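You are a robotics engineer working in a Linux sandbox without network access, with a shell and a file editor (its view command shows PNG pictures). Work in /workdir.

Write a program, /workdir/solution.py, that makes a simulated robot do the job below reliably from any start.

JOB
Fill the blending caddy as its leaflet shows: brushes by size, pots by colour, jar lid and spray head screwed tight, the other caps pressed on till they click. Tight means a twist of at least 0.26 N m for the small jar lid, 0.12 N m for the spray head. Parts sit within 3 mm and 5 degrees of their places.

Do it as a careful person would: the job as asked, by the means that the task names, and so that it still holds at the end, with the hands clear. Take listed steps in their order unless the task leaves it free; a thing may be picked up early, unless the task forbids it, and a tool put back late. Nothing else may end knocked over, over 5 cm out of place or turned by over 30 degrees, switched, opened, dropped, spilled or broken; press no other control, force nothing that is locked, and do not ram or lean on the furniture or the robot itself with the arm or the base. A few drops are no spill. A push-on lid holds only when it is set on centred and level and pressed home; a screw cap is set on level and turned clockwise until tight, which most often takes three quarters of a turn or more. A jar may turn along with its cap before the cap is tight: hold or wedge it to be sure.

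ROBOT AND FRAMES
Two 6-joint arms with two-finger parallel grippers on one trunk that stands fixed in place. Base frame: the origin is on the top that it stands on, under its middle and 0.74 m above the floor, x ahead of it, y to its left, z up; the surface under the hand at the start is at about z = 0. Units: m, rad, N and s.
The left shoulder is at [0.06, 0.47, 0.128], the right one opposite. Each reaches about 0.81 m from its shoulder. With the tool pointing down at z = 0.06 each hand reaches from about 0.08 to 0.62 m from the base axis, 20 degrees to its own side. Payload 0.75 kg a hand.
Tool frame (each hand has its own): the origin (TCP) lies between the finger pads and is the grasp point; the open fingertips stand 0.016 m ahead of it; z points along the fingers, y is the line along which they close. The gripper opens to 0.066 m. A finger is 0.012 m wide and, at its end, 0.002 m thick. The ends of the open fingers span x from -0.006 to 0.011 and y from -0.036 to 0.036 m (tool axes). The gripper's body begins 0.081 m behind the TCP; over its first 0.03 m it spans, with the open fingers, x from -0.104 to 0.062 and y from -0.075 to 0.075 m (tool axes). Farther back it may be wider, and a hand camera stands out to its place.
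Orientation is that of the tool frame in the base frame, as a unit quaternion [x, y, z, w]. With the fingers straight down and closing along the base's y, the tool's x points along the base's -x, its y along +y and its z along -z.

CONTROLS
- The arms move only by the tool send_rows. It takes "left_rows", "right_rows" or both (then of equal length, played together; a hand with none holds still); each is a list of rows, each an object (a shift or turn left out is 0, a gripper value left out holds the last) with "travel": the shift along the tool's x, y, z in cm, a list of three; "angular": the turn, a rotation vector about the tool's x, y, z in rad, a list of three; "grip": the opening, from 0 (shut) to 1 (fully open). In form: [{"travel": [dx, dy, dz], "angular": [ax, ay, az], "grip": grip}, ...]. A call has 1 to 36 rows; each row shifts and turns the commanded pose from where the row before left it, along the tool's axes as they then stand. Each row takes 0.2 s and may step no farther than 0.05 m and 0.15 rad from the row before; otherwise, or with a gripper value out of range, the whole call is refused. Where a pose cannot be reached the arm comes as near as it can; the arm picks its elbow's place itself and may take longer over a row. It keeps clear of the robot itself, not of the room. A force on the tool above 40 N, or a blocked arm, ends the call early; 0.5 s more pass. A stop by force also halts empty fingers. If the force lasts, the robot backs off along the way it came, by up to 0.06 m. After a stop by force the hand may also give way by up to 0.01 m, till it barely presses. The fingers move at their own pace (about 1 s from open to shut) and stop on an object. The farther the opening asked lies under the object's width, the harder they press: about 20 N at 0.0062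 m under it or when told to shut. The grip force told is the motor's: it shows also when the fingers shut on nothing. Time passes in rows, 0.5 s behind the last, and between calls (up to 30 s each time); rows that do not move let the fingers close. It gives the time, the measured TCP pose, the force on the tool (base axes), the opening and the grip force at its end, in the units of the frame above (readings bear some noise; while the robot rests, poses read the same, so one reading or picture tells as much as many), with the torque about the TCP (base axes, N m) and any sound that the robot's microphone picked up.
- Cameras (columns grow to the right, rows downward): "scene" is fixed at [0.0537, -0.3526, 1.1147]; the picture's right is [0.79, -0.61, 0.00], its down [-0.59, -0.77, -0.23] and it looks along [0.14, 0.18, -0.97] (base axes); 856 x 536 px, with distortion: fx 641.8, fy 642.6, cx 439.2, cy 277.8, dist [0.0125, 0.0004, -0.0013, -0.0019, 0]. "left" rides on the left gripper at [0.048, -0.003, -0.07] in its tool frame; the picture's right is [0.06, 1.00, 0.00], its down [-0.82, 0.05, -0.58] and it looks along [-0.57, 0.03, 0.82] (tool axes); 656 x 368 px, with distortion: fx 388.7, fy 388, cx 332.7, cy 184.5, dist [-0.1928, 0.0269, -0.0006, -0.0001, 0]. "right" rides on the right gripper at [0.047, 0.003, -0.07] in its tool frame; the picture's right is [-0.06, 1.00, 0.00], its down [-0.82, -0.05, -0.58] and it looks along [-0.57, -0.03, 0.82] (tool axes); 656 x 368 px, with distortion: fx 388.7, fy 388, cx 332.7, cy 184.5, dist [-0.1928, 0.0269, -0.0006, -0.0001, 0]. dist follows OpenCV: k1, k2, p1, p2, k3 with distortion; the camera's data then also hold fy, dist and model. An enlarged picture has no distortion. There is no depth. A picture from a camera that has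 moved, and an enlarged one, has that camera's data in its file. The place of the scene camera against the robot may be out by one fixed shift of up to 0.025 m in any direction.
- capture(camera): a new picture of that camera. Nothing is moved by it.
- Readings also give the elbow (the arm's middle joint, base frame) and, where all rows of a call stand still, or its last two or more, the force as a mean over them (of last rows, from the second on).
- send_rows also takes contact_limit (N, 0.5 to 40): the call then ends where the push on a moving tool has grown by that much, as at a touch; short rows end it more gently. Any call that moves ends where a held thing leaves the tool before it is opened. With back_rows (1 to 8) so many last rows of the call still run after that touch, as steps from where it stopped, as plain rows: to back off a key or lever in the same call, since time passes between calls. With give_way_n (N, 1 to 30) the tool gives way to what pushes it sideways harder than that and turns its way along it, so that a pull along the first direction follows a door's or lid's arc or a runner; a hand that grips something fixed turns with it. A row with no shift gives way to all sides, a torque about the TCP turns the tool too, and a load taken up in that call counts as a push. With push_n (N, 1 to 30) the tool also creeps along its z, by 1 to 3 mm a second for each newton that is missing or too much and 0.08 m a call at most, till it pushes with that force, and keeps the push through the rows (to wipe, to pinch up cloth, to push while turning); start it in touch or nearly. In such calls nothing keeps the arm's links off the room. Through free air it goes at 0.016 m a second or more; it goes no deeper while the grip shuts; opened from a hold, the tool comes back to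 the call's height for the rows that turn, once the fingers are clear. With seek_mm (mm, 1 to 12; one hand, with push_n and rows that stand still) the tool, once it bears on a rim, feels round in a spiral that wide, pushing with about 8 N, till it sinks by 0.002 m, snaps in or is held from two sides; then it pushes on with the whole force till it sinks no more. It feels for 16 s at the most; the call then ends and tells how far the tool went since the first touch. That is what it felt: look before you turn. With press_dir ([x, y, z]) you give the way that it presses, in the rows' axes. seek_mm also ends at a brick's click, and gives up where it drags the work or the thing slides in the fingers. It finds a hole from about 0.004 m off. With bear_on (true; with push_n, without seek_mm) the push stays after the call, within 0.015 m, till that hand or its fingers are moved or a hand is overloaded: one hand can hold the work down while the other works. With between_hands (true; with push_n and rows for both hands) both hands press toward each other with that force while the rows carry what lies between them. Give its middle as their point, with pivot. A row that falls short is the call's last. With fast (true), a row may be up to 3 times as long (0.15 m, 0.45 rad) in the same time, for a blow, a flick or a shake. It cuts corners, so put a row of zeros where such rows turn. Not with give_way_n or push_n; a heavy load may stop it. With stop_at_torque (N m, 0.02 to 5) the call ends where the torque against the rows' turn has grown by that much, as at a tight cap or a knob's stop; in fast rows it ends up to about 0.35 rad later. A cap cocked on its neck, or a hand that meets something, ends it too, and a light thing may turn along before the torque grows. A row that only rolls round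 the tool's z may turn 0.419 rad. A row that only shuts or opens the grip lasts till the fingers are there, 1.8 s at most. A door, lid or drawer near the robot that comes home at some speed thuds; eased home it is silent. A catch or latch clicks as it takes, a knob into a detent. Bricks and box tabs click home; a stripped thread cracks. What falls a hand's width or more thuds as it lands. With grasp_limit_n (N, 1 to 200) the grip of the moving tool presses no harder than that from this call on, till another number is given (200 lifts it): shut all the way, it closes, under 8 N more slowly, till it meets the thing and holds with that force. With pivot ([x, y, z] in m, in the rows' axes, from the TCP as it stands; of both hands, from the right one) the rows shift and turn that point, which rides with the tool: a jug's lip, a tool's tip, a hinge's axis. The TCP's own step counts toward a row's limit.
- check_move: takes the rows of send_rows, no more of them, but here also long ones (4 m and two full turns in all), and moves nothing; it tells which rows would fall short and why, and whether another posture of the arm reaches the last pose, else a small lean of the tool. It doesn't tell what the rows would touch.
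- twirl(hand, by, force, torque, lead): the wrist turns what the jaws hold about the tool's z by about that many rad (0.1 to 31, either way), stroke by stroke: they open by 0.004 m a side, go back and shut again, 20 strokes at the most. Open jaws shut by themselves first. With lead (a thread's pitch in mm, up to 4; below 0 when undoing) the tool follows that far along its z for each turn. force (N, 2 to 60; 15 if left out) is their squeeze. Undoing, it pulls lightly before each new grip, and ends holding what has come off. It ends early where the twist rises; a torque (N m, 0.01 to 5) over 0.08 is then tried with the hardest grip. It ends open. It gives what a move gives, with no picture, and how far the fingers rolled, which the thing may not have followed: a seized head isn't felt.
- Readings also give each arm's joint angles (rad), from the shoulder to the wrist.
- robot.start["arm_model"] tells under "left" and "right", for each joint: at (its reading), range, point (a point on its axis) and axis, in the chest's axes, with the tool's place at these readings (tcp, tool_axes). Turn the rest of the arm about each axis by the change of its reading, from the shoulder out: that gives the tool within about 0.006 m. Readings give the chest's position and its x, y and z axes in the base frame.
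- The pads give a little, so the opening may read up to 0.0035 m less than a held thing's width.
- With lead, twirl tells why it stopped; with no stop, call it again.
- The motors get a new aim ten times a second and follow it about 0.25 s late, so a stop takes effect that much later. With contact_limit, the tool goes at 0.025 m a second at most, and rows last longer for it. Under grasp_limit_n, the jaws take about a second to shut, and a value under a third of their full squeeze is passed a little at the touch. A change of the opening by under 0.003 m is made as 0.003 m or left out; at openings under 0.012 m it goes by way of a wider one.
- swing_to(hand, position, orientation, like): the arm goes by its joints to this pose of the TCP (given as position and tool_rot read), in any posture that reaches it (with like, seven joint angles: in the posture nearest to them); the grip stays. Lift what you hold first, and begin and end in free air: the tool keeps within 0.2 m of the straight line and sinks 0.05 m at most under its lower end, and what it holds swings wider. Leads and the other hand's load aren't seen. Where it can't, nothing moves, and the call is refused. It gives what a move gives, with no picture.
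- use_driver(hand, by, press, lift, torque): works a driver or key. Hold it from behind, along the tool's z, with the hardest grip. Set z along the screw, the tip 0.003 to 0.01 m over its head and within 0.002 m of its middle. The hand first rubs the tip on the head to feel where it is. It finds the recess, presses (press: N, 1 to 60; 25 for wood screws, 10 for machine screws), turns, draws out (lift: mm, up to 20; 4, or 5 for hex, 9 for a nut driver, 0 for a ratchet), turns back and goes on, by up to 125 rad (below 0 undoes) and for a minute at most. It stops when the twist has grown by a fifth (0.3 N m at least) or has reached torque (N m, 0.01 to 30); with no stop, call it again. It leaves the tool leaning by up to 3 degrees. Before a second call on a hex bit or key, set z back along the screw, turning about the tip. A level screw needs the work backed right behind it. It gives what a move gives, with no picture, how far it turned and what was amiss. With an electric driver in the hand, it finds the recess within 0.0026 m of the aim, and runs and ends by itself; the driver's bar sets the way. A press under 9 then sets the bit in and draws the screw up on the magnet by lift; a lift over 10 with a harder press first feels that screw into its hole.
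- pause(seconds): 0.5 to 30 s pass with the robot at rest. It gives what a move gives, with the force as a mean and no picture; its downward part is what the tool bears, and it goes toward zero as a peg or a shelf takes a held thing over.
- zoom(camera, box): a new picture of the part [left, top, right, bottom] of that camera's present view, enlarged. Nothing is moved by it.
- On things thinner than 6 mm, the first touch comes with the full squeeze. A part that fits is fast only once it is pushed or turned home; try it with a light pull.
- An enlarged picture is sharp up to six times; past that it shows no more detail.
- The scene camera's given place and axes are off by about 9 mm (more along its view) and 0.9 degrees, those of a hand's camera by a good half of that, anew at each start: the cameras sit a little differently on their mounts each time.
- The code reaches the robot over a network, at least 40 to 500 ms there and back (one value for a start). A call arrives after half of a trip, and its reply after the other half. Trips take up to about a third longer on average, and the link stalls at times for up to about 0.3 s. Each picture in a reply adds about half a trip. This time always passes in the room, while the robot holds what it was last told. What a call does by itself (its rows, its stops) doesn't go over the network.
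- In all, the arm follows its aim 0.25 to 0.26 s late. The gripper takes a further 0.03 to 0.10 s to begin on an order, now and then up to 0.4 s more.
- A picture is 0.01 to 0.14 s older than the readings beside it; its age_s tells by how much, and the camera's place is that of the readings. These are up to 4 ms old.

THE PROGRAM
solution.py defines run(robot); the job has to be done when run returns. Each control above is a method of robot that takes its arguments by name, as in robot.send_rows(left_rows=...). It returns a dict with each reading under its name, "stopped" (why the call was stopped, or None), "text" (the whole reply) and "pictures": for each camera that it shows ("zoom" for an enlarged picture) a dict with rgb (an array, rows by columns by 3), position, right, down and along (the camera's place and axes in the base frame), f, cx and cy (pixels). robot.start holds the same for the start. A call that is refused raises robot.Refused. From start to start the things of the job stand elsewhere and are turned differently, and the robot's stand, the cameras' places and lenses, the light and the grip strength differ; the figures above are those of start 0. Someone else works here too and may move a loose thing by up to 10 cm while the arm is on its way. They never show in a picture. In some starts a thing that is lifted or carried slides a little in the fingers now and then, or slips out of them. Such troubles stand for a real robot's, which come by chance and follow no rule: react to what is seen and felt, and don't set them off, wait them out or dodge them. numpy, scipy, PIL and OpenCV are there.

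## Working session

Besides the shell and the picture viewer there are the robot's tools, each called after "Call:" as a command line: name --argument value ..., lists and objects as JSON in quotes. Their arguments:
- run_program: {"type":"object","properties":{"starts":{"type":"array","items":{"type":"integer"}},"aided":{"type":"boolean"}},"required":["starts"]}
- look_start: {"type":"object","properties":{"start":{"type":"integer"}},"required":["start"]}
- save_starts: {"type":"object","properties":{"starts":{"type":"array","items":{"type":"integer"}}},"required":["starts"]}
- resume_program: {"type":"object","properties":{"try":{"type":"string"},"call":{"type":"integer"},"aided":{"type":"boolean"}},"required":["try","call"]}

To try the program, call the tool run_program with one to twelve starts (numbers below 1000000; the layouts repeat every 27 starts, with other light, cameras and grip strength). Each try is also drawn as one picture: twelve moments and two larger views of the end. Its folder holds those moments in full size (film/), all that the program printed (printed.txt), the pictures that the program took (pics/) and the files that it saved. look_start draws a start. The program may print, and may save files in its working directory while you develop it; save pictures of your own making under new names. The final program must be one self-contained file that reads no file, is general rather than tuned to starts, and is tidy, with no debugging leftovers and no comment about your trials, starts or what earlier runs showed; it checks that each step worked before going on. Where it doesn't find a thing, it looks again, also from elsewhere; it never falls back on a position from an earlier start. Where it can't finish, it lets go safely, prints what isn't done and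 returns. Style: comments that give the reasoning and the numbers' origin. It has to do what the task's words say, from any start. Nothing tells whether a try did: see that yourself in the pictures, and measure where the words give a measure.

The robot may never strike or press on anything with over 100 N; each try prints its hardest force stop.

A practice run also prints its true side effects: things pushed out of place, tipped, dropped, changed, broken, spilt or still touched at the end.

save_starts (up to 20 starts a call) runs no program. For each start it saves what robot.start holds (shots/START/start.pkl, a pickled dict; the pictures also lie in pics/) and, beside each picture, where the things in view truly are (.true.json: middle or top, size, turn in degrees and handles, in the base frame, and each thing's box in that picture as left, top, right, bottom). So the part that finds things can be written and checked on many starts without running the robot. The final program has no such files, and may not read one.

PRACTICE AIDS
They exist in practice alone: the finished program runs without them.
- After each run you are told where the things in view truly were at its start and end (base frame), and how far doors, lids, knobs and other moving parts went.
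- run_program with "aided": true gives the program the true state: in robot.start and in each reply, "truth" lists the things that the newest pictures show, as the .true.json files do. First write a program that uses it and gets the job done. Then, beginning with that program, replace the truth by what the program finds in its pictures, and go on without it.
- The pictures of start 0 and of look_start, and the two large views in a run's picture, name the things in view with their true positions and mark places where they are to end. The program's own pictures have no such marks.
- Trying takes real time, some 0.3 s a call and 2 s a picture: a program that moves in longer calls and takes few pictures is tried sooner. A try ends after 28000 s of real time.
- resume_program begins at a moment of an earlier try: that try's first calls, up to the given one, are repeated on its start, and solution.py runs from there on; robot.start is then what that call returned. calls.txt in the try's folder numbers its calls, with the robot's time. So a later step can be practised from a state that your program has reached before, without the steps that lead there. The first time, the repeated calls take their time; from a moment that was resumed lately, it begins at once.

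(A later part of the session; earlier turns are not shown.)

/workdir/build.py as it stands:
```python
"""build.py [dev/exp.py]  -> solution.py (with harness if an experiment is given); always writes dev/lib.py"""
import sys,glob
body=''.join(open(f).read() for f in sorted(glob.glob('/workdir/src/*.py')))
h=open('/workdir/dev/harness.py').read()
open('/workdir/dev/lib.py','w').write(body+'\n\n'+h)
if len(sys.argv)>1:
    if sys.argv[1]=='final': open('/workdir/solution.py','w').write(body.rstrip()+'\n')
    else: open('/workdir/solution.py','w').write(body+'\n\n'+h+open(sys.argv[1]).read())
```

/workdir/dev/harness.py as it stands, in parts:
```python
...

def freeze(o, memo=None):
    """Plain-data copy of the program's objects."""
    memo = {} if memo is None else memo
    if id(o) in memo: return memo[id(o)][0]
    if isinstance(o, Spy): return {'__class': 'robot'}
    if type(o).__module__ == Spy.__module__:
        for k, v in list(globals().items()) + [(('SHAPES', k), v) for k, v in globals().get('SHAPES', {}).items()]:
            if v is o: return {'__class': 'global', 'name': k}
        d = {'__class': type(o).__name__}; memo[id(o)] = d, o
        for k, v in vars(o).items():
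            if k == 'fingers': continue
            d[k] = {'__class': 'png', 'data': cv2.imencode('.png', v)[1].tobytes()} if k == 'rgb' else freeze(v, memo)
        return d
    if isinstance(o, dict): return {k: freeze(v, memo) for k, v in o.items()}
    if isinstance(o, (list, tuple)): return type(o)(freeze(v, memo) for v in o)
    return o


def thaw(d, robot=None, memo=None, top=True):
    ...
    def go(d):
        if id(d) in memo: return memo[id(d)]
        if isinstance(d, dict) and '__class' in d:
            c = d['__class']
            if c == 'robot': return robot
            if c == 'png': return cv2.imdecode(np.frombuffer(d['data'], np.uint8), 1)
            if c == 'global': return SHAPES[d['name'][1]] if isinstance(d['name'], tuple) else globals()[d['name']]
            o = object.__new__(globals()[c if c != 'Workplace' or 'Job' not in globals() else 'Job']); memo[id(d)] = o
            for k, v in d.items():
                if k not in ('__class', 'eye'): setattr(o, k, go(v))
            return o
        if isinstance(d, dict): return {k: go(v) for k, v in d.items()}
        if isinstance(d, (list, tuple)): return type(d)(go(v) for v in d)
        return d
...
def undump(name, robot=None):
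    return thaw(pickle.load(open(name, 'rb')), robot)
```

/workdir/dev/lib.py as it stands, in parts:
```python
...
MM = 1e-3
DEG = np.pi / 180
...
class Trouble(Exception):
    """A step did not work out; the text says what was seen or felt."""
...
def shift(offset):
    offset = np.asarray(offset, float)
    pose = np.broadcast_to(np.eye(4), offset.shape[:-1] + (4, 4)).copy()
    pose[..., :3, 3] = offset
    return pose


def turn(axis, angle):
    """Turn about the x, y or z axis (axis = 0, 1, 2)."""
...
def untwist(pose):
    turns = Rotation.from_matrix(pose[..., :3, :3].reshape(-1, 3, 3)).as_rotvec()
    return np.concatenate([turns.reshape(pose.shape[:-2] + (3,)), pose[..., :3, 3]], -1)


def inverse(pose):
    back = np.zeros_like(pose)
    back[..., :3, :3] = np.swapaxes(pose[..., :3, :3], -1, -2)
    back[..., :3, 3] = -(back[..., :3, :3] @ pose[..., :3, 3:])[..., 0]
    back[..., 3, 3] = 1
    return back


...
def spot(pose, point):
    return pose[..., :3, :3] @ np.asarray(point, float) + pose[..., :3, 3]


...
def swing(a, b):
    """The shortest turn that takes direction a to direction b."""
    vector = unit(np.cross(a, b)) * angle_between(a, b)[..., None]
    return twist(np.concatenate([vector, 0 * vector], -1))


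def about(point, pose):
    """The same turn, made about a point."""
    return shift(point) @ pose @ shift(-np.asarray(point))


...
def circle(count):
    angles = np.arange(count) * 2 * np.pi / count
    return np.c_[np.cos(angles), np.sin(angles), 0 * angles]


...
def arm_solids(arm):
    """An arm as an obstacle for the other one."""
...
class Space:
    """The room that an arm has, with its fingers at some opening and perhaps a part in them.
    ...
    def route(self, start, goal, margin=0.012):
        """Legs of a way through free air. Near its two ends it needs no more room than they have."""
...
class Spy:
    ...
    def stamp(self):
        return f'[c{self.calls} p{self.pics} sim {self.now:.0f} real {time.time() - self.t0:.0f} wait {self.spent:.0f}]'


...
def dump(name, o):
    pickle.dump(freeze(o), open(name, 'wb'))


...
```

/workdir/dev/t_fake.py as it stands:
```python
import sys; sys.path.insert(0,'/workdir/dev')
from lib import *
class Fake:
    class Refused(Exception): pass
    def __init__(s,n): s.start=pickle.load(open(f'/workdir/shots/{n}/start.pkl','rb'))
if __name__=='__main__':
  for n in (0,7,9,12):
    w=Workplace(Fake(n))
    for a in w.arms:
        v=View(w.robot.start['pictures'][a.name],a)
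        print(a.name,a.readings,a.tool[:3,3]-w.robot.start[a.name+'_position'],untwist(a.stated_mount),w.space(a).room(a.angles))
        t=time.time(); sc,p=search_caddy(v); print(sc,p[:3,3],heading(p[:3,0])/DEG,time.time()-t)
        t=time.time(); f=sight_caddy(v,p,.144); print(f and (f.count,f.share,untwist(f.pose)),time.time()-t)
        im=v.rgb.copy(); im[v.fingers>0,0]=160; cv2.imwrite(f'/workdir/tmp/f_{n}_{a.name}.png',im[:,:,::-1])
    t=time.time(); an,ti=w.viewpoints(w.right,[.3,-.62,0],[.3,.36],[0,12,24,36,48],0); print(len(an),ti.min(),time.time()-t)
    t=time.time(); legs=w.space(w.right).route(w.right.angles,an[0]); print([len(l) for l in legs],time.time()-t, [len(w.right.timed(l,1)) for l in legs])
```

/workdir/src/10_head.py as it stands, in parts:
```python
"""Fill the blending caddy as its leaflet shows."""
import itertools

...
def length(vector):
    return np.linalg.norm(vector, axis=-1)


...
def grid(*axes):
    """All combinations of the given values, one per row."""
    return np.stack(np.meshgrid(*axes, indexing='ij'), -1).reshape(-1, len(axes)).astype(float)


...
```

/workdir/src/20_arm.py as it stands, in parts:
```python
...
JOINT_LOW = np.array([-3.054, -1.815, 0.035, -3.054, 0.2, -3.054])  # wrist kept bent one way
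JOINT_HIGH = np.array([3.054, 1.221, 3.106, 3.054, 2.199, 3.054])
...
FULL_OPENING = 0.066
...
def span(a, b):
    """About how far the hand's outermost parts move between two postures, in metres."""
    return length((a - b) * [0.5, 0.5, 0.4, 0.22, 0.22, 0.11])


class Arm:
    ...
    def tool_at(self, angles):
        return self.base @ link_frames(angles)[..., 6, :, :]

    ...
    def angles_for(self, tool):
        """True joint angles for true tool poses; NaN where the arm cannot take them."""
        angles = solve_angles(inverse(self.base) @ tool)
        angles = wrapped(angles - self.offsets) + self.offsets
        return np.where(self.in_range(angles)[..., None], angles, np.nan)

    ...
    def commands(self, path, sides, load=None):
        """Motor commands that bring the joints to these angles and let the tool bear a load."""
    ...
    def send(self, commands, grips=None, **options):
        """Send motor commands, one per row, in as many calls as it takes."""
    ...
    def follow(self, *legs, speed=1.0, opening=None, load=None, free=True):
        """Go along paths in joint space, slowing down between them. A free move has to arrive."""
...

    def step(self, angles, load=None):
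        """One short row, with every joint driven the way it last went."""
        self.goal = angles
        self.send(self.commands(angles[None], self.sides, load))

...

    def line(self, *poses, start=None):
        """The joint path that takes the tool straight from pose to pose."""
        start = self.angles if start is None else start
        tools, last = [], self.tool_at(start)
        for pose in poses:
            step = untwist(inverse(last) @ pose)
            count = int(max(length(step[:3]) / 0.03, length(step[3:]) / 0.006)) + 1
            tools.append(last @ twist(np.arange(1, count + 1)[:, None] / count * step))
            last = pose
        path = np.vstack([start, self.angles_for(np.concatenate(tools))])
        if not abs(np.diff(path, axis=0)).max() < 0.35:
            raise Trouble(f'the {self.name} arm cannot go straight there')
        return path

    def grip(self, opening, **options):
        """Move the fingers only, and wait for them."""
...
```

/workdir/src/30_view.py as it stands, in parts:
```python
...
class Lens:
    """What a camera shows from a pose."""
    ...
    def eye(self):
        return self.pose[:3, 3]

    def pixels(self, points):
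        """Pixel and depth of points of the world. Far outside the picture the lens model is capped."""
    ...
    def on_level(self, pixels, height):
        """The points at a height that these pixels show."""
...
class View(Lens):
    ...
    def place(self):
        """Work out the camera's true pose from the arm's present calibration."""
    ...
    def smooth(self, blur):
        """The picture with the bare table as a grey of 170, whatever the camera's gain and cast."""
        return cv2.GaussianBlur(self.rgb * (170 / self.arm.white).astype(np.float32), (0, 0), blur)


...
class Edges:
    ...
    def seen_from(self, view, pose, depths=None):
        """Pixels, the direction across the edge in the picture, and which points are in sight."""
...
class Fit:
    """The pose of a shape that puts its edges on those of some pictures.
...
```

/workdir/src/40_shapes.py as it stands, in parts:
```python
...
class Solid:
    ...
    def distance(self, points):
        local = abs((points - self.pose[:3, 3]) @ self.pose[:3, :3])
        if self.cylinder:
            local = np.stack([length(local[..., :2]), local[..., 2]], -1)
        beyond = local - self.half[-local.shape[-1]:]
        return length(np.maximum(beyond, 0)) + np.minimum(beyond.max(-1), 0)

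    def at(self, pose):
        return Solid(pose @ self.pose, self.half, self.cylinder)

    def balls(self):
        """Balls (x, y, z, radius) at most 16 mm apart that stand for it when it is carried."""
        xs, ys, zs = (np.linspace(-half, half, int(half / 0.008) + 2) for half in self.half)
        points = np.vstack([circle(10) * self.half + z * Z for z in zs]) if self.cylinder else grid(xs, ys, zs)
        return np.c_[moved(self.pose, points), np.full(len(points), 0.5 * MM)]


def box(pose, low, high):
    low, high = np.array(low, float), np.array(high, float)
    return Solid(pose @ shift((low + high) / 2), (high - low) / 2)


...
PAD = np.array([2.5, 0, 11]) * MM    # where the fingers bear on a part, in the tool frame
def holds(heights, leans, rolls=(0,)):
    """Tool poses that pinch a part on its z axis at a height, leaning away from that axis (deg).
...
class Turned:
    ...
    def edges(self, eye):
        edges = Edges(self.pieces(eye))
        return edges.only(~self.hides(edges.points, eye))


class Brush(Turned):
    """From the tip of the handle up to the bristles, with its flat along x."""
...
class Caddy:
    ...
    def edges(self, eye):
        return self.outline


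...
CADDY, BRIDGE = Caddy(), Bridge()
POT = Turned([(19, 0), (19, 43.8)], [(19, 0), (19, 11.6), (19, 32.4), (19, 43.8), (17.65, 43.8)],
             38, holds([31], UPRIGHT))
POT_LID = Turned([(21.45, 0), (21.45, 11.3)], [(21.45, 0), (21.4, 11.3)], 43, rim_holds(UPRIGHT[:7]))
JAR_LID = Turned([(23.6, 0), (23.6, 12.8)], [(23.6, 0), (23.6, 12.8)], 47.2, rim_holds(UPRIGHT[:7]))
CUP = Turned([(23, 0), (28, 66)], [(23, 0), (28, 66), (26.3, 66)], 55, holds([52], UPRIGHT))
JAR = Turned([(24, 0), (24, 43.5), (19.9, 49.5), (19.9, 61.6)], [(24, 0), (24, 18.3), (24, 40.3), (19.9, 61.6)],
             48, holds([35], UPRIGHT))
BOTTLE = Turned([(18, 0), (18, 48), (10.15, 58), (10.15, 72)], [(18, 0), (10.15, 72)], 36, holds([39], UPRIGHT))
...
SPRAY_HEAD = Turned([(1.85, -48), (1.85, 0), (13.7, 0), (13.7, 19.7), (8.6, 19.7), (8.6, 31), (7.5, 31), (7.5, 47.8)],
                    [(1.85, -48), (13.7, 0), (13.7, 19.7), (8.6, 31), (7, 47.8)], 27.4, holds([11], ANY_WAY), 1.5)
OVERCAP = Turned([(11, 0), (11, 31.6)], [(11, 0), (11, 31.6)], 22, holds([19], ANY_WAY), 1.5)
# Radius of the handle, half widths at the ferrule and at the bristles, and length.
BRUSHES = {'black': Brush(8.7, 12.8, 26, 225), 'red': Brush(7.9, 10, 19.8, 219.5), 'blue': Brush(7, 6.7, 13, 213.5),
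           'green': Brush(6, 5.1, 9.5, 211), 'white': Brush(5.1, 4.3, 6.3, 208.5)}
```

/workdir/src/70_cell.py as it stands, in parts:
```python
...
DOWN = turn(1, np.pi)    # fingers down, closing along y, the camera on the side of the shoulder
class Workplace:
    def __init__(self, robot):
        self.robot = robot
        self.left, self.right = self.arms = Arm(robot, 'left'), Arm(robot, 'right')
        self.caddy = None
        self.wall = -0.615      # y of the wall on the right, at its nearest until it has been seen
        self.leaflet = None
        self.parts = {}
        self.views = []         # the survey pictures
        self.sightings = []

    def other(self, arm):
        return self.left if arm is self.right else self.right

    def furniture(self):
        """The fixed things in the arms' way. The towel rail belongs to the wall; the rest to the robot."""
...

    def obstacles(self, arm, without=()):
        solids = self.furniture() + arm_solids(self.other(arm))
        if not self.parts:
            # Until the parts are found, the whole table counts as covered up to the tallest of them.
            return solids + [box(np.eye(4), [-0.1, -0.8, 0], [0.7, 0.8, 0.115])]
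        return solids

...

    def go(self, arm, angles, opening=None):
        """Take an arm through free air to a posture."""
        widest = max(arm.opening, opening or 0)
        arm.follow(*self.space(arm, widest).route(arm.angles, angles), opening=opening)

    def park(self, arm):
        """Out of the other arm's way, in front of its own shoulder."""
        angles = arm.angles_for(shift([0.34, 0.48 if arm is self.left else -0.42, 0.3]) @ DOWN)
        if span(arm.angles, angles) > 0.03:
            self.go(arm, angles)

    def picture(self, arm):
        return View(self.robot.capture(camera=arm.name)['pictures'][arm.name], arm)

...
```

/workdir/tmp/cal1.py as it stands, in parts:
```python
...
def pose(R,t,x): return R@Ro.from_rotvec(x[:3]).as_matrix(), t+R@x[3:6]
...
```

View /workdir/tmp/a.png

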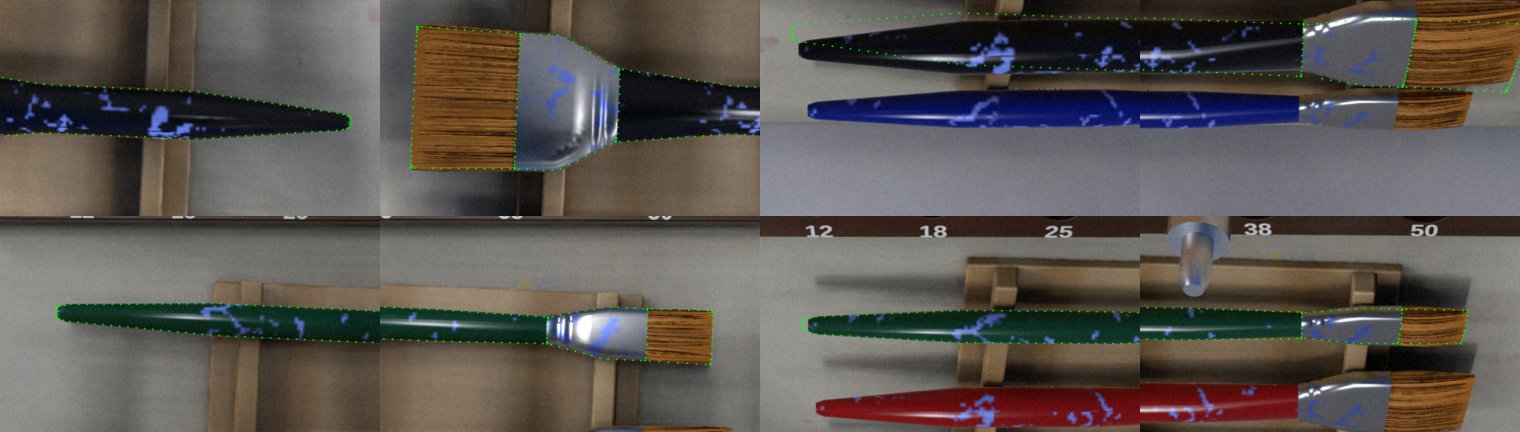

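```bash
cd /workdir && python3 - <<'E'
s=open('src/40_shapes.py').read()
s=s[:s.index("BRUSHES = ")]+'''BRUSHES = {'black': Brush(8.7, 13.1, 25.8, 225), 'red': Brush(7.8, 10, 20, 219.5), 'blue': Brush(6.8, 6.6, 12.8, 213.5),
           'green': Brush(5.9, 4.9, 9.7, 211.5), 'white': Brush(5.1, 4.3, 6.4, 209)}


class Part:
    """A part and its seat in the caddy's frame. gates are the heights over the seat at which it
    has to pass into a hole or over a rim."""

    def __init__(self, name, shape, place, height, gates):
        self.name, self.shape = name, shape
        self.seat = shift([place[0], place[1], height])
        self.gates = np.array(gates) * MM
        self.pose = None        # while it isn't known where it is
        self.seated = False

    def solids(self):
        return [] if self.pose is None else [solid.at(self.pose) for solid in self.shape.bulk]


def leaflet_parts():
    """All parts, in the order of the leaflet's steps."""
    holes, floor = CADDY.HOLES, CADDY.FLOOR
    colours = ['purple', 'blue', 'teal', 'white']
    parts = [Part('bridge', BRIDGE, CADDY.POSTS.mean(0), CADDY.SHOULDER, [15.5])]
    parts += [Part(colour + ' brush', shape, holes[colour + ' brush'], floor, [73.5, 14])
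              for colour, shape in BRUSHES.items()]
    parts += [Part(name, shape, holes[name], floor, [14]) for name, shape in (('cup', CUP), ('jar', JAR), ('bottle', BOTTLE))]
    parts += [Part('jar lid', JAR_LID, holes['jar'], 61 * MM, [11]),
              Part('spray head', SPRAY_HEAD, holes['bottle'], 68 * MM, [62, 14]),
              Part('overcap', OVERCAP, holes['bottle'], 88 * MM, [28, 11])]
    parts += [Part(colour + ' pot', POT, holes[colour + ' pot'], floor, [14]) for colour in colours]
    parts += [Part(colour + ' lid', POT_LID, holes[colour + ' pot'], 44 * MM, [10]) for colour in colours]
    return {part.name: part for part in parts}
'''
open('src/40_shapes.py','w').write(s)

s=open('src/20_arm.py').read()
old=s[s.index('    def step(self'):s.index('    def line(self')]
new='''    def guide(self, pose, touching=False, load=None):
        """One short step that also makes up for what the last one missed. It tells how far the
        tool stays above the pose. Where it may touch something, height is not made up for."""
        now, aim = self.angles, self.tool_at(self.goal)
        if touching:
            aim[2, 3] = self.tool[2, 3]
        aim, goal = self.angles_for(np.array([aim, pose]))
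        if np.isnan([aim, goal]).any():
            raise Trouble(f'the {self.name} arm is at the end of its reach')
        # Gain and ramp were tuned on the arm: they leave about 0.5 mm after four steps.
        self.trim = self.trim + 0.45 * (aim - now)
        self.sides = np.clip((goal - now) / 0.002, -1, 1)
        self.goal = goal
        self.send(self.commands(goal[None], self.sides, load))
        return self.tool[2, 3] - pose[2, 3]

    def ease(self, angles):
        """1 for postures well within the arm's ranges, down to 0 where it is hard to steer."""
        readings = angles - self.offsets
        spare = np.minimum(readings - JOINT_LOW, JOINT_HIGH - readings) - [0, 0, 0.5, 0, 0, 0]
        return np.clip(spare / [0.3, 0.3, 0.5, 0.3, 0.35, 0.3], 0, 1).min(-1)

'''
s=s.replace(old,new)
open('src/20_arm.py','w').write(s)

s=open('src/70_cell.py').read()
s=s.replace("        self.parts = {}\n","        self.parts = leaflet_parts()\n        self.clutter = None     # whatever else stands on the table\n")
old=s[s.index('    def obstacles('):s.index('    def go(self')]
new='''    def things(self, *without):
        """The caddy and the parts that stand or lie somewhere."""
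        solids = [solid.at(self.caddy) for solid in CADDY.bulk] if CADDY not in without else []
        return solids + [solid for part in self.parts.values() if part not in without for solid in part.solids()]

    def obstacles(self, arm, *without):
        solids = self.furniture() + arm_solids(self.other(arm))
        if self.clutter is None:
            # Until the parts are found, the whole table counts as covered up to the tallest of them.
            return solids + [box(np.eye(4), [-0.1, -0.8, 0], [0.7, 0.8, 0.115])]
        return solids + self.clutter + self.things(*without)

    def space(self, arm, opening=None, without=(), part=None, grasp=None):
        """The room for an arm with what it holds, or with a part that it is going to hold."""
        part, grasp = (arm.held, arm.grasp) if part is None else (part, grasp)
        solids = self.obstacles(arm, part, *without)
        if part is None:
            return Space(arm, solids, arm.opening if opening is None else opening)
        cargo = np.vstack([solid.at(grasp).balls() for solid in part.shape.bulk])
        stands = part.shape in (POT, JAR, BOTTLE, CUP, BRIDGE) and abs(arm.tool[2, :3] @ grasp[:3, 2] if part.pose is None else part.pose[2, 2]) > 0.9
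        return Space(arm, solids, part.shape.width, cargo, grasp[:3, 2] if stands else None)

'''
s=s.replace(old,new)
open('src/70_cell.py','w').write(s)
E
cat > src/80_hands.py <<'E'
# ------------------------------------------------------------------------------------------------
# Taking a part and putting it in its place
# ------------------------------------------------------------------------------------------------

BACK_OFF = 55 * MM      # from here the hand camera shows a part whole, between the open fingers
LIFT = 35 * MM          # how far a part is raised over the table or its top gate before it travels
GAP = 7 * MM            # between each open finger and the part


def open_width(shape):
    return min(shape.width + 2 * GAP, FULL_OPENING)


def lean_of(tools):
    return np.arccos(np.clip(-tools[..., 2, 2], -1, 1))


class Hands(Workplace):

    def access(self, arm, part, tools, lift):
        """How good it is to take or leave a part at each tool pose (under 0: impossible), and the
        postures there: backed off along the fingers, at the part, and raised."""
        stations = np.stack([tools @ shift(-BACK_OFF * Z), tools @ shift(-BACK_OFF / 2 * Z), tools,
                             shift(lift / 2 * Z) @ tools, shift(lift * Z) @ tools], -3)
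        angles = arm.angles_for(stations)
        angles[~(abs(np.diff(angles, axis=-2)).max((-2, -1)) < 0.45)] = np.nan
        space = Space(arm, self.obstacles(arm, part), open_width(part.shape))
        room = space.room(angles, floor=False).min(-1)
        merit = (2 + np.minimum(room / 0.012, 1) + np.minimum(room / 0.004, 1) + 0.5 * arm.ease(angles).min(-1)
                 - 0.5 * lean_of(tools) ** 2)
        return np.where(room > MM, merit, -9), angles[..., ::2, :]

    def plan_move(self, arm, part, goal, lift):
        """The best tool pose to take a part at, such that the same hold can put it at the goal."""
        grips = turn(2, part.shape.spins) @ part.shape.holds[:, None]
        take, here = self.access(arm, part, part.pose @ grips, LIFT)
        leave, there = self.access(arm, part, goal @ grips, lift)
        merit = (take[:, :, None] + leave[:, None] - 0.3 * span(here[:, :, None, 0], arm.angles)
                 - 0.8 * span(here[:, :, None, 2], there[:, None, :, 2]))
        merit = np.where((take[:, :, None] > 0) & (leave[:, None] > 0), merit, 0)
        for index in np.argsort(-merit, None)[:3]:
            hold, first, second = np.unravel_index(index, merit.shape)
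            if merit[hold, first, second] <= 0:
                break
            space = self.space(arm, part=part, grasp=inverse(grips[hold, first]))
            try:
                space.route(here[hold, first, 2], there[hold, second, 2])
                return merit[hold, first, second], grips[hold, first]
            except Trouble:
                continue
        return 0, None

    def sight_part(self, views, part):
        """Measure a loose part afresh. It rests on something, so its height and tilt are nearly known."""
        middle = shift(spot(part.pose, (part.shape.bottom + part.shape.top) / 2 * Z))
        tilt = 0.002 if part.pose[2, 2] > 0.99 else 0.02
        blockers = [solid.corners for solid in self.things(part, CADDY)]
        return Fit(views, part.shape, part.pose, [tilt, tilt, 0.05, 4 * MM, 4 * MM, 1.2 * MM], (14, 9, 5, 3, 2),
                   blockers=blockers, frame=middle)

    def pick(self, arm, part, grip):
        """Take a part with the tool at this pose in the part's frame, and raise it."""
        shape = part.shape
        self.go(arm, arm.angles_for(part.pose @ grip @ shift(-BACK_OFF * Z)), open_width(shape))
        fit = self.sight_part([self.picture(arm)], part)
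        self.log('pick', part, fit, part.pose)
        part.pose = fit.pose
        tool = part.pose @ grip
        arm.follow(arm.line(tool @ shift(-0.03 * Z), tool @ shift(-6 * MM * Z)), speed=0.7)
        for back in (3, 0):
            arm.guide(tool @ shift(-back * MM * Z))
        arm.grip(0)
        print('   closed', arm.opening, (inverse(tool) @ arm.tool)[:3, 3] * 1e3)
        if not shape.width - 5 * MM < arm.opening < shape.width + 2 * MM:
            raise Trouble(f'the fingers closed to {arm.opening / MM:.0f} mm on the {part.name}')
        # The fingers push the part to their middle.
        grasp = inverse(arm.tool) @ part.pose
        arm.held, arm.grasp = part, shift(-spot(grasp @ grip, PAD) * Y) @ grasp
        part.pose, part.seated = None, False
        arm.follow(arm.line(shift(LIFT * Z) @ arm.tool), speed=0.6)

    def sight_held(self, arm, view):
        """Measure how a part sits in the fingers. It may have slid or swung, but not toward a finger."""
        fit = Fit([view], arm.held.shape, view.tool @ arm.grasp, [0.02, 0.06, 0.02, 2 * MM, 0.4 * MM, 2 * MM],
                  (16, 10, 6, 3, 2), frame=view.tool @ shift(PAD))
        self.log('held', arm.held, fit, view.tool @ arm.grasp)
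        arm.grasp = inverse(view.tool) @ fit.pose

    def sight_caddy(self, arm, view):
        """Measure the caddy from where the hand is, which also takes out what calibration left."""
        solids = self.things(CADDY) + ([solid.at(view.tool @ arm.grasp) for solid in arm.held.shape.bulk] if arm.held else [])
        fit = Fit([view], CADDY, self.caddy, [1e-4, 1e-4, 0.004, 1.2 * MM, 1.2 * MM, 0.4 * MM], (6, 4, 3, 2),
                  blockers=[solid.corners for solid in solids], frame=shift(view.tool[:3, 3] * [1, 1, 0]))
        self.log('caddy', CADDY, fit, self.caddy)
        for part in self.parts.values():
            if part.seated:
                part.pose = fit.pose @ inverse(self.caddy) @ part.pose
        self.caddy = fit.pose

    def tool_for(self, arm, goal):
        """The tool pose, nearest to the present one, at which the held part is at the goal."""
        shape, now = arm.held.shape, arm.tool @ arm.grasp
        if len(shape.spins) > 2:
            goal = shift(goal[:3, 3] - now[:3, 3]) @ about(now[:3, 3], swing(now[:3, 2], goal[:3, 2])) @ now
        else:
            goals = goal @ turn(2, shape.spins)
            goal = goals[np.argmax(goals[:, :3, 0] @ now[:3, 0])]
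        return goal @ inverse(arm.grasp)

    def carry(self, arm, goal, lift):
        """Bring the held part to a height over its goal."""
        part = arm.held
        merit, angles = self.access(arm, part, goal @ turn(2, part.shape.spins) @ inverse(arm.grasp), lift)
        if merit.max() < 0:
            raise Trouble(f'the {part.name} cannot be put down as it is held')
        self.go(arm, angles[np.nanargmax(merit - 0.8 * span(angles[:, 2], arm.angles)), 2])

    def through(self, arm, tool, gate):
        """Lower the held part past a gate. It tells whether the part went in."""
        arm.follow(arm.line(shift((gate + 9 * MM) * Z) @ tool), speed=0.6)
        for height in (7, 5, 3, 1, -1.5, -4):
            above = arm.guide(shift((gate + height * MM) * Z) @ tool, touching=height < 1)
            print(f'   gate {height}: above {above * 1e3:.1f}', ((arm.tool @ arm.grasp) - tool @ arm.grasp)[:2, 3] * 1e3, arm.force)
        return above < 2.2 * MM

    def release(self, arm):
        part = arm.held
        part.pose = arm.tool @ arm.grasp
        arm.grip(open_width(part.shape))
        arm.held = None
        arm.follow(arm.line(arm.tool @ shift(-BACK_OFF * Z)), speed=0.7)


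E
python3 - <<'E'
s=open('/workdir/dev/harness.py').read()
s=s.replace("globals()[c if c != 'Workplace' or 'Job' not in globals() else 'Job']","globals()[c if c not in ('Workplace', 'Hands') else 'Job' if 'Job' in globals() else 'Hands']")
s=s.replace("def freeze(o,","""SHAPES = BRUSHES
LOGN = [0]
def overlay(v, shape, pose, im=None, col=(0, 255, 0)):
    if im is None: im = (np.clip(v.smooth(.5) / 215, 0, 1) ** .75 * 255).astype(np.uint8)
    e = shape.edges(spot(inverse(pose), v.eye)); px, _, vis = e.seen_from(v, pose)
    for p in px[vis]: cv2.circle(im, tuple(np.rint(p * 8).astype(int)), 6, col, -1, cv2.LINE_AA, 3)
    return im
def _log(self, tag, part, fit, before):
    shape = getattr(part, 'shape', part); name = getattr(part, 'name', '')
    d = fit.pose @ inverse(before); c = (fit.pose - before)[:3, 3] * 1e3
    print(f'  [{LOGN[0]}] {tag} {name}: {fit.count}/{len(fit.hits)} moved {c.round(1)} turned {(untwist(d)[:3] / DEG).round(1)}')
    for k, v in enumerate(fit.views):
        im = overlay(v, shape, fit.pose, overlay(v, shape, before, col=(255, 0, 0)))
        cv2.imwrite(f'log{LOGN[0]:03d}_{k}_{tag}.jpg', im[:, :, ::-1])
    LOGN[0] += 1
Workplace.log = _log
_fit_init = Fit.__init__
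def _fit(self, views, *a, **k):
    _fit_init(self, views, *a, **k); self.views = views
Fit.__init__ = _fit


def freeze(o,""")
open('/workdir/dev/harness.py','w').write(s)
E
cat > dev/s0.py <<'E'
def start0(robot):
    """state after run 018 call 102, with the parts put in by hand"""
    d = undump('/workdir/runs/018_start0/w.pkl', robot); w = d['w']; V = w.views
    for a, v in ((w.left, V[0]), (w.right, V[-1])): a.lens = Lens(dict(rgb=v.rgb, f=v.focal[0], fy=v.focal[1], cx=v.centre[0], cy=v.centre[1], dist=v.dist, position=X, right=X, down=Y, along=Z))
    w.caddy = w.caddy @ shift([0, .0006, 0]); w.parts = P = leaflet_parts(); w.wall = -.665
    w.leaflet = 1; w.clutter = [box(shift([.4537, -.0705, 0]), [-.024, -.024, 0], [.024, .024, .056]), box(shift([0.505, 0, 0]) @ turn(1, 38 * DEG), [0, -0.62, 0], [0.2, -0.17, 0.31]),
                                box(np.eye(4), [.2, .21, 0], [.37, .5, .03])]
    T = {t['name']: np.array(t['centre']) * [1, 1, 0] + [-.001, .002, 0] for t in d['truth']}
    for c in 'white teal blue purple'.split(): P[c + ' pot'].pose = shift(T[c + ' paint pot'])
    for c in 'white teal'.split(): P[c + ' lid'].pose = shift(T[c + ' pot lid'])
    P['blue lid'].pose = shift(V[5].on_level(np.array([170, 166]) / .75, .011)[0] * [1, 1, 0])
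    P['purple lid'].pose = shift(V[4].on_level(np.array([210, 66]) / .75, .011)[0] * [1, 1, 0])
    for n, t in (('cup', 'rinse cup'), ('jar', 'small retarder jar'), ('bottle', 'small mist bottle'), ('bridge', 'brush bridge')): P[n].pose = shift(T[t])
    P['jar lid'].pose = shift([.46, .132, 0])
    P['spray head'].pose = shift([0.3674, -0.1266, 0.0428]) @ swing(Z, np.array([-0.9293, -0.2892, -0.2298]))
    P['overcap'].pose = shift([0.4428, -0.15, 0.0105]) @ swing(Z, np.array([0.5058, -0.8625, 0]))
    for c, s in BRUSHES.items():
        P[c + ' brush'].pose = shift(T[c + ' blending brush'] + .0195 * Z) @ turn(2, -2 * DEG) @ turn(1, np.pi / 2 + .026) @ turn(2, np.pi / 2) @ shift(-(s.top / 2 + .001) * Z)
    return w
E
python3 build.py; cat > tmp/p1.py <<'E'
import sys; sys.path.insert(0,'/workdir/dev')
from t_fake import *
exec(open('/workdir/dev/s0.py').read())
w=start0(None)
for p in w.parts.values():
    goal=w.caddy@p.seat
    for a in w.arms[::-1]:
        t=time.time(); m,g=w.plan_move(a,p,goal,p.gates[0]+LIFT)
        print(p.name,a.name,round(m,2),None if g is None else (round(lean_of(g)/DEG),np.sign(g[2,0]),round(lean_of(p.pose@g)/DEG),a.angles_for(p.pose@g).round(2)),round(time.time()-t,1))
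        if g is not None: break
    p.pose=goal
E
python3 tmp/p1.py
```

```text
bridge right 7.23 (15, np.float64(-1.0), 15, array([ 0.47, -0.03,  2.4 , -0.23,  0.55,  0.65])) 0.2
black brush right 7.34 (55, np.float64(-1.0), 38, array([-0.17,  0.45,  1.78, -0.22,  1.53,  0.  ])) 0.2
red brush right 7.51 (65, np.float64(-1.0), 33, array([ 0.18,  0.37,  1.89, -0.22,  1.42,  0.38])) 0.5
blue brush right 7.12 (75, np.float64(-1.0), 34, array([-0.14,  0.27,  2.07, -0.59,  1.15,  0.3 ])) 0.4
green brush right 7.31 (65, np.float64(-1.0), 28, array([ 0.23,  0.36,  1.86, -0.04,  1.41,  0.32])) 0.7
white brush right 7.5 (55, np.float64(-1.0), 41, array([ 0.03,  0.46,  1.8 , -0.25,  1.56,  0.26])) 0.6
cup right 8.4 (10, np.float64(1.0), 10, array([ 0.55,  0.53,  1.37, -0.16,  1.34, -0.98])) 1.3
jar right 0 None 0.6
jar left 6.81 (40, np.float64(1.0), 40, array([-0.4 ,  0.68,  1.34, -0.54,  1.59, -0.8 ])) 0.9
bottle right 7.95 (30, np.float64(1.0), 30, array([ 1.04,  0.95,  0.73, -0.4 ,  1.1 , -2.25])) 1.0
jar lid right 0 None 0.4
jar lid left 0 None 0.2
spray head right 0 None 1.4
spray head left 0 None 0.4
overcap right 0 None 1.0
overcap left 0 None 0.2
purple pot right 7.8 (20, np.float64(-1.0), 20, array([ 1.19,  0.79,  1.01,  0.05,  1.  , -0.14])) 0.7
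blue pot right 8.44 (0, np.float64(-1.0), 0, array([1.36, 0.7 , 1.14, 0.  , 1.31, 1.1 ])) 0.6
teal pot right 8.29 (20, np.float64(-1.0), 20, array([ 1.36,  0.71,  1.15, -0.13,  0.95,  0.37])) 0.6
white pot right 8.62 (10, np.float64(-1.0), 10, array([ 1.24,  0.69,  1.17, -0.16,  1.2 ,  1.03])) 0.9
purple lid right 7.51 (30, np.float64(-1.0), 30, array([ 1.08,  0.91,  0.9 , -0.02,  0.81,  0.04])) 0.7
blue lid right 8.05 (20, np.float64(-1.0), 20, array([ 1.55,  0.82,  1.03,  0.01,  0.95, -0.02])) 0.3
teal lid right 7.73 (30, np.float64(-1.0), 30, array([ 1.21,  0.87,  0.99, -0.55,  1.28,  1.63])) 1.1
white lid right 0 None 0.3
white lid left 7.7 (10, np.float64(-1.0), 10, array([-0.91,  0.36,  1.82,  0.11,  1.1 , -2.54])) 0.8
```

```bash
cd /workdir && python3 - <<'E'
s=open('src/80_hands.py').read()
s=s.replace('''        merit = (take[:, :, None] + leave[:, None] - 0.3''','''        # A hold is worth more if the camera sees the part's lower end in it.
        arm.lens.pose = arm.mount
        rows = arm.lens.pixels(spot(inverse(part.shape.holds), part.shape.bottom * Z))[0][:, 1]
        seen = abs(rows / arm.lens.size[1] - 0.5) < 0.45
        merit = (take[:, :, None] + leave[:, None] + 1.5 * seen[:, None, None] - 0.3''')
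s=s.rstrip()+'''

    def choose(self, part, goal, lift):
        """The arm and the grip for taking a part straight to a goal."""
        for arm in (self.right, self.left):
            with self.imagined(parked=self.other(arm)):
                _, grip = self.plan_move(arm, part, goal, lift)
            if grip is not None:
                return arm, grip
        return None, None

    @contextlib.contextmanager
    def imagined(self, poses=(), parked=None):
        """For planning: some parts elsewhere, or an arm out of the way."""
        poses = dict(poses)
        before = {part: part.pose for part in poses}, parked and parked.readings
        for part, pose in poses.items():
            part.pose = pose
        if parked:
            parked.readings = self.parking(parked) - parked.offsets
        try:
            yield
        finally:
            for part, pose in before[0].items():
                part.pose = pose
            if parked:
                parked.readings = before[1]

    def seat_of(self, part):
        return self.caddy @ part.seat

    def later(self, part):
        """Where the parts before this one will be when its turn has come."""
        earlier = itertools.takewhile(lambda other: other is not part, self.parts.values())
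        return {other: self.seat_of(other) for other in earlier if not other.seated}

    def stopovers(self, part):
        """Poses on free parts of the table, the most promising first."""
        with self.imagined(self.later(part)):
            solids = self.furniture() + self.clutter + self.things(part)
        solids += self.things(part)
        places = grid(np.arange(0.04, 0.56, 0.01), np.arange(-0.5, 0.2, 0.01), [0])
        free = np.min([solid.distance(places + 0.01 * Z) for solid in solids], 0) - part.shape.radius
        tall = np.min([solid.distance(places + 0.15 * Z) for solid in solids], 0)
        reach = [length(places - arm.shoulder[:3, 3]) for arm in self.arms]
        nearer = np.argmin([length(part.pose[:3, 3] - arm.shoulder[:3, 3]) for arm in self.arms])
        merit = (np.minimum(free, 0.05) + 0.3 * np.minimum(tall, 0.16) - 0.2 * np.maximum(reach[1] - 0.5, 0)
                 - 0.2 * np.maximum(reach[nearer] - 0.52, 0) - np.maximum(0.27 - reach[1], 0))
        merit[free < (0.045 if part.shape is SPRAY_HEAD else 0.012)] = -9
        for _ in range(8):
            best = merit.argmax()
            if merit[best] > -9:
                merit[length(places - places[best]) < 0.04] = -9
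                if part.shape is SPRAY_HEAD:
                    yield from shift(places[best]) @ turn(2, np.arange(8) * 3 * np.pi / 4) @ SPRAY_HEAD_LYING
                else:
                    yield shift(places[best])

    def relay(self, part):
        """Move a part to a place from which it can be taken to its seat when its turn has come."""
        for stop in self.stopovers(part):
            with self.imagined({**self.later(part), part: stop}):
                onward, _ = self.choose(part, self.seat_of(part), part.gates[0] + LIFT)
            arm, grip = self.choose(part, stop, LIFT) if onward else (None, None)
            if arm:
                break
        else:
            raise Trouble(f'no way to bring the {part.name} within reach')
        print('relay', part.name, arm.name, stop[:3, 3])
        self.park(self.other(arm))
        self.pick(arm, part, grip)
        self.carry(arm, stop, LIFT)
        self.sight_held(arm, self.picture(arm))
        tool = self.tool_for(arm, stop)
        arm.follow(arm.line(shift(7 * MM * Z) @ tool), speed=0.6)
        for height in (4, 1.5, -1, -3):
            above = arm.guide(shift(height * MM * Z) @ tool, touching=height < 1)
            print('   table', height, round(above * 1e3, 1))
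            if above > 1.5 * MM:
                break
        self.release(arm)

    def fetch(self, part):
        """Bring a part over its seat. It gives the arm that holds it."""
        lift = part.gates[0] + LIFT
        arm, grip = self.choose(part, self.seat_of(part), lift)
        if arm is None:
            self.relay(part)
            arm, grip = self.choose(part, self.seat_of(part), lift)
        print('fetch', part.name, arm.name, 'lean', round(lean_of(grip) / DEG) * -np.sign(grip[2, 0]))
        self.park(self.other(arm))
        self.pick(arm, part, grip)
        self.carry(arm, self.seat_of(part), lift)
        return arm

    def aim(self, arm):
        view = self.picture(arm)
        self.sight_held(arm, view)
        self.sight_caddy(arm, view)
        return self.tool_for(arm, self.seat_of(arm.held))


'''
open('src/80_hands.py','w').write(s)
s=open('src/10_head.py').read()
s=s.replace("import itertools","import contextlib\nimport itertools")
open('src/10_head.py','w').write(s)
s=open('src/40_shapes.py').read()
s=s.replace("OVERCAP = ","# On the table it lies on the edges of its collar and its top, which tilts it by 13 degrees.\nSPRAY_HEAD_LYING = shift(17.8 * MM * Z) @ turn(1, 103 * DEG)\nOVERCAP = ")
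open('src/40_shapes.py','w').write(s)
s=open('src/70_cell.py').read()
old=s[s.index('    def park(self'):s.index('    def picture(self')]
s=s.replace(old,'''    def parking(self, arm):
        """Out of the other arm's way, in front of its own shoulder."""
        return arm.angles_for(shift([0.34, 0.48 if arm is self.left else -0.46, 0.34]) @ DOWN)

    def park(self, arm):
        if span(arm.angles, self.parking(arm)) > 0.05:
            self.go(arm, self.parking(arm))

''')
open('src/70_cell.py','w').write(s)
s=open('build.py').read()
s=s.replace("open(sys.argv[1]).read())","''.join(open(f).read() for f in sys.argv[1:]))")
open('build.py','w').write(s)
E
cat > dev/e5.py <<'E'
def run(robot):
    robot = Spy(robot); w = start0(robot); P = w.parts
    try:
        part = P['teal pot']; arm = w.fetch(part); tool = w.aim(arm)
        print(w.through(arm, tool, part.gates[0]))
        arm.follow(arm.line(shift(3 * MM * Z) @ tool), speed=.5)
        for h in (1, -1, -3): print(h, arm.guide(shift(h * MM * Z) @ tool, True) * 1e3, arm.force)
        w.release(arm); part.seated = True
        v = w.picture(arm); w.sight_caddy(arm, v); f = w.sight_part([v], part); w.log('check', part, f, w.seat_of(part))
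        print(robot.stamp())
        part = P['teal lid']; arm = w.fetch(part); tool = w.aim(arm)
        print(w.through(arm, tool, part.gates[0]))
        for h in (4, 2, 0, -2, -4, -6, -8, -10):
            print(h, arm.guide(shift(h * MM * Z) @ tool, True) * 1e3, arm.force, [l for l in arm.text.split('\n') if not l.startswith(('left', 'right', 'chest', 'time'))])
        arm.guide(arm.tool, False)
        w.release(arm)
        v = w.picture(arm); w.sight_caddy(arm, v); f = w.sight_part([v], part); w.log('check', part, f, w.seat_of(part))
    except Exception: traceback.print_exc()
    print(robot.stamp()); dump('w.pkl', w)
E
python3 build.py dev/s0.py dev/e5.py
```

```text
(no output)
```

Call:
resume_program --try "018_start0" --call 102

```text
start 0: the program ran to its end; ended at 322 s after 52 calls; force stops 0; side effects: none; picture: runs/023_start0/film.png
truly, at the start (base frame, m): blending caddy middle [0.295, -0.17, 0.045], turned -90.0 degrees; white paint pot middle [0.265, 0.032, 0.022], turned -83.0 degrees; teal paint pot middle [0.208, 0.104, 0.022], turned -146.0 degrees; blue paint pot middle [0.17, 0.043, 0.022], turned -89.0 degrees; purple paint pot middle [0.282, 0.102, 0.022], turned -91.0 degrees; small mist bottle middle [0.459, 0.052, 0.037], turned -173.0 degrees; small retarder jar middle [0.407, 0.203, 0.031], turned -96.0 degrees; rinse cup middle [0.477, -0.259, 0.033], turned -83.0 degrees; brush bridge middle [0.345, -0.355, 0.005], turned 0.0 degrees; white blending brush middle [0.343, -0.514, 0.018], turned 88.0 degrees; green blending brush middle [0.348, -0.411, 0.019], turned 88.0 degrees; blue blending brush middle [0.341, -0.621, 0.02], turned 88.0 degrees; red blending brush middle [0.351, -0.465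, 0.021], turned 88.0 degrees; black blending brush middle [0.349, -0.569, 0.021], turned 88.0 degrees; white pot lid middle [0.309, 0.18, 0.006], turned -82.0 degrees; teal pot lid middle [0.357, 0.02, 0.006], turned -90.0 degrees
truly, at the end (base frame, m): blending caddy middle [0.295, -0.17, 0.045], turned -90.0 degrees; white paint pot middle [0.265, 0.032, 0.022], turned -83.0 degrees; teal paint pot middle [0.23, -0.137, 0.034], turned 94.0 degrees; blue paint pot middle [0.17, 0.043, 0.022], turned -89.0 degrees; purple paint pot middle [0.282, 0.102, 0.022], turned -91.0 degrees; small mist bottle middle [0.459, 0.052, 0.037], turned -173.0 degrees; small retarder jar middle [0.407, 0.203, 0.031], turned -96.0 degrees; rinse cup middle [0.477, -0.259, 0.033], turned -83.0 degrees; brush bridge middle [0.345, -0.355, 0.005], turned 0.0 degrees; white blending brush middle [0.343, -0.514, 0.018], turned 88.0 degrees; green blending brush middle [0.348, -0.411, 0.019], turned 88.0 degrees; blue blending brush middle [0.341, -0.621, 0.02], turned 88.0 degrees; red blending brush middle [0.351, -0.465, 0.021], turned 88.0 degrees; black blending brush middle [0.349, -0.569, 0.021], turned 88.0 degrees; white pot lid middle [0.309, 0.18, 0.006], turned -82.0 degrees; teal pot lid middle [0.23, -0.137, 0.053], turned 0.0 degrees
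fetch teal pot right lean 20.0
  [0] pick teal pot: 194/205 moved [-0.1  0.2 -0.9] turned [0.  0.1 0. ]
   closed 0.0365 [-1.4102 -0.2589 -0.3821]
  [1] held teal pot: 131/161 moved [ 0.4 -0.   0.3] turned [ 0.   0.1 -0.1]
  [2] caddy : 68/76 moved [ 0.5  0.  -0.1] turned [ 0. -0. -0.]
   gate 7: above -1.5 [ 0.6945 -0.2561] [ 4.2  9.2 -2.8]
   gate 5: above 0.0 [0.7351 0.2798] [ 3.6  8.3 -0.6]
   gate 3: above 1.1 [0.0324 0.9974] [0.7 1.1 2.9]
   gate 1: above 0.1 [ 0.0797 -0.594 ] [ 0.1 -0.5  1.6]
   gate -1.5: above 0.4 [-0.0125  0.0516] [-0.8 -5.2  1.4]
   gate -4: above 0.4 [-0.2044  0.0666] [0.3 0.7 3.1]
True
1 0.3612031716851011 [ 0.4 -0.3  3.5]
-1 2.253943325048094 [-1.   0.4  8.9]
-3 4.236462465784935 [-0.6  0.3  9.8]
  [3] caddy : 184/216 moved [ 0.4 -0.2  0.3] turned [ 0. -0.  0.]
  [4] check teal pot: 173/206 moved [-0.8  1.1  1.1] turned [  0.1   0.  -29.7]
[c24 p3 sim 279 real 20 wait 19]
fetch teal lid right lean -10.0
  [5] pick teal lid: 69/70 moved [ 0.1  0.4 -2. ] turned [ 0. -0. -0.]
   closed 0.042 [ 0.6811  1.9551 -0.0369]
  [6] held teal lid: 57/71 moved [1.4 0.4 0.5] turned [ 0.8 -4.  -0. ]
  [7] caddy : 181/203 moved [-0.8  0.5  0. ] turned [0.  0.  0.1]
   gate 7: above -0.9 [-0.5576  0.3132] [-0.3 -0.6  2.4]
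   gate 5: above -0.0 [0.3512 0.6638] [ 5.4  8.8 -1.2]
   gate 3: above 0.0 [-0.1049  0.1884] [2.7 3.3 1. ]
   gate 1: above 0.3 [-0.2973  1.6805] [-0.8  0.4  2.5]
   gate -1.5: above 0.2 [-0.7853  0.3826] [-0.7  2.1  4. ]
   gate -4: above 0.2 [-0.1538 -0.0239] [-0.9  0.6  3.8]
True
4 -0.39076051984981985 [2.4 4.1 3.6] []
2 1.4007044095774301 [-0.2 -0.9  3.8] []
0 2.8838688212997345 [0.6 0.8 7.3] []
-2 4.588562797132212 [-0.9 -0.9  9.8] []
-4 5.693159079686455 [ 0.6  1.1 12.3] ['heard: snap']
-6 7.499266656833627 [-1.9 -2.2 14. ] []
-8 9.490022175111337 [-1.  -2.  16.7] []
-10 11.206460405332567 [-4.6 -6.2 18.5] []
  [8] caddy : 239/254 moved [-0.   0.1 -0.1] turned [ 0.  0. -0.]
  [9] check teal lid: 67/67 moved [0.2 0.4 1.8] turned [ -0.1  -0.2 179.7]
[c52 p6 sim 321 real 46 wait 44]
```

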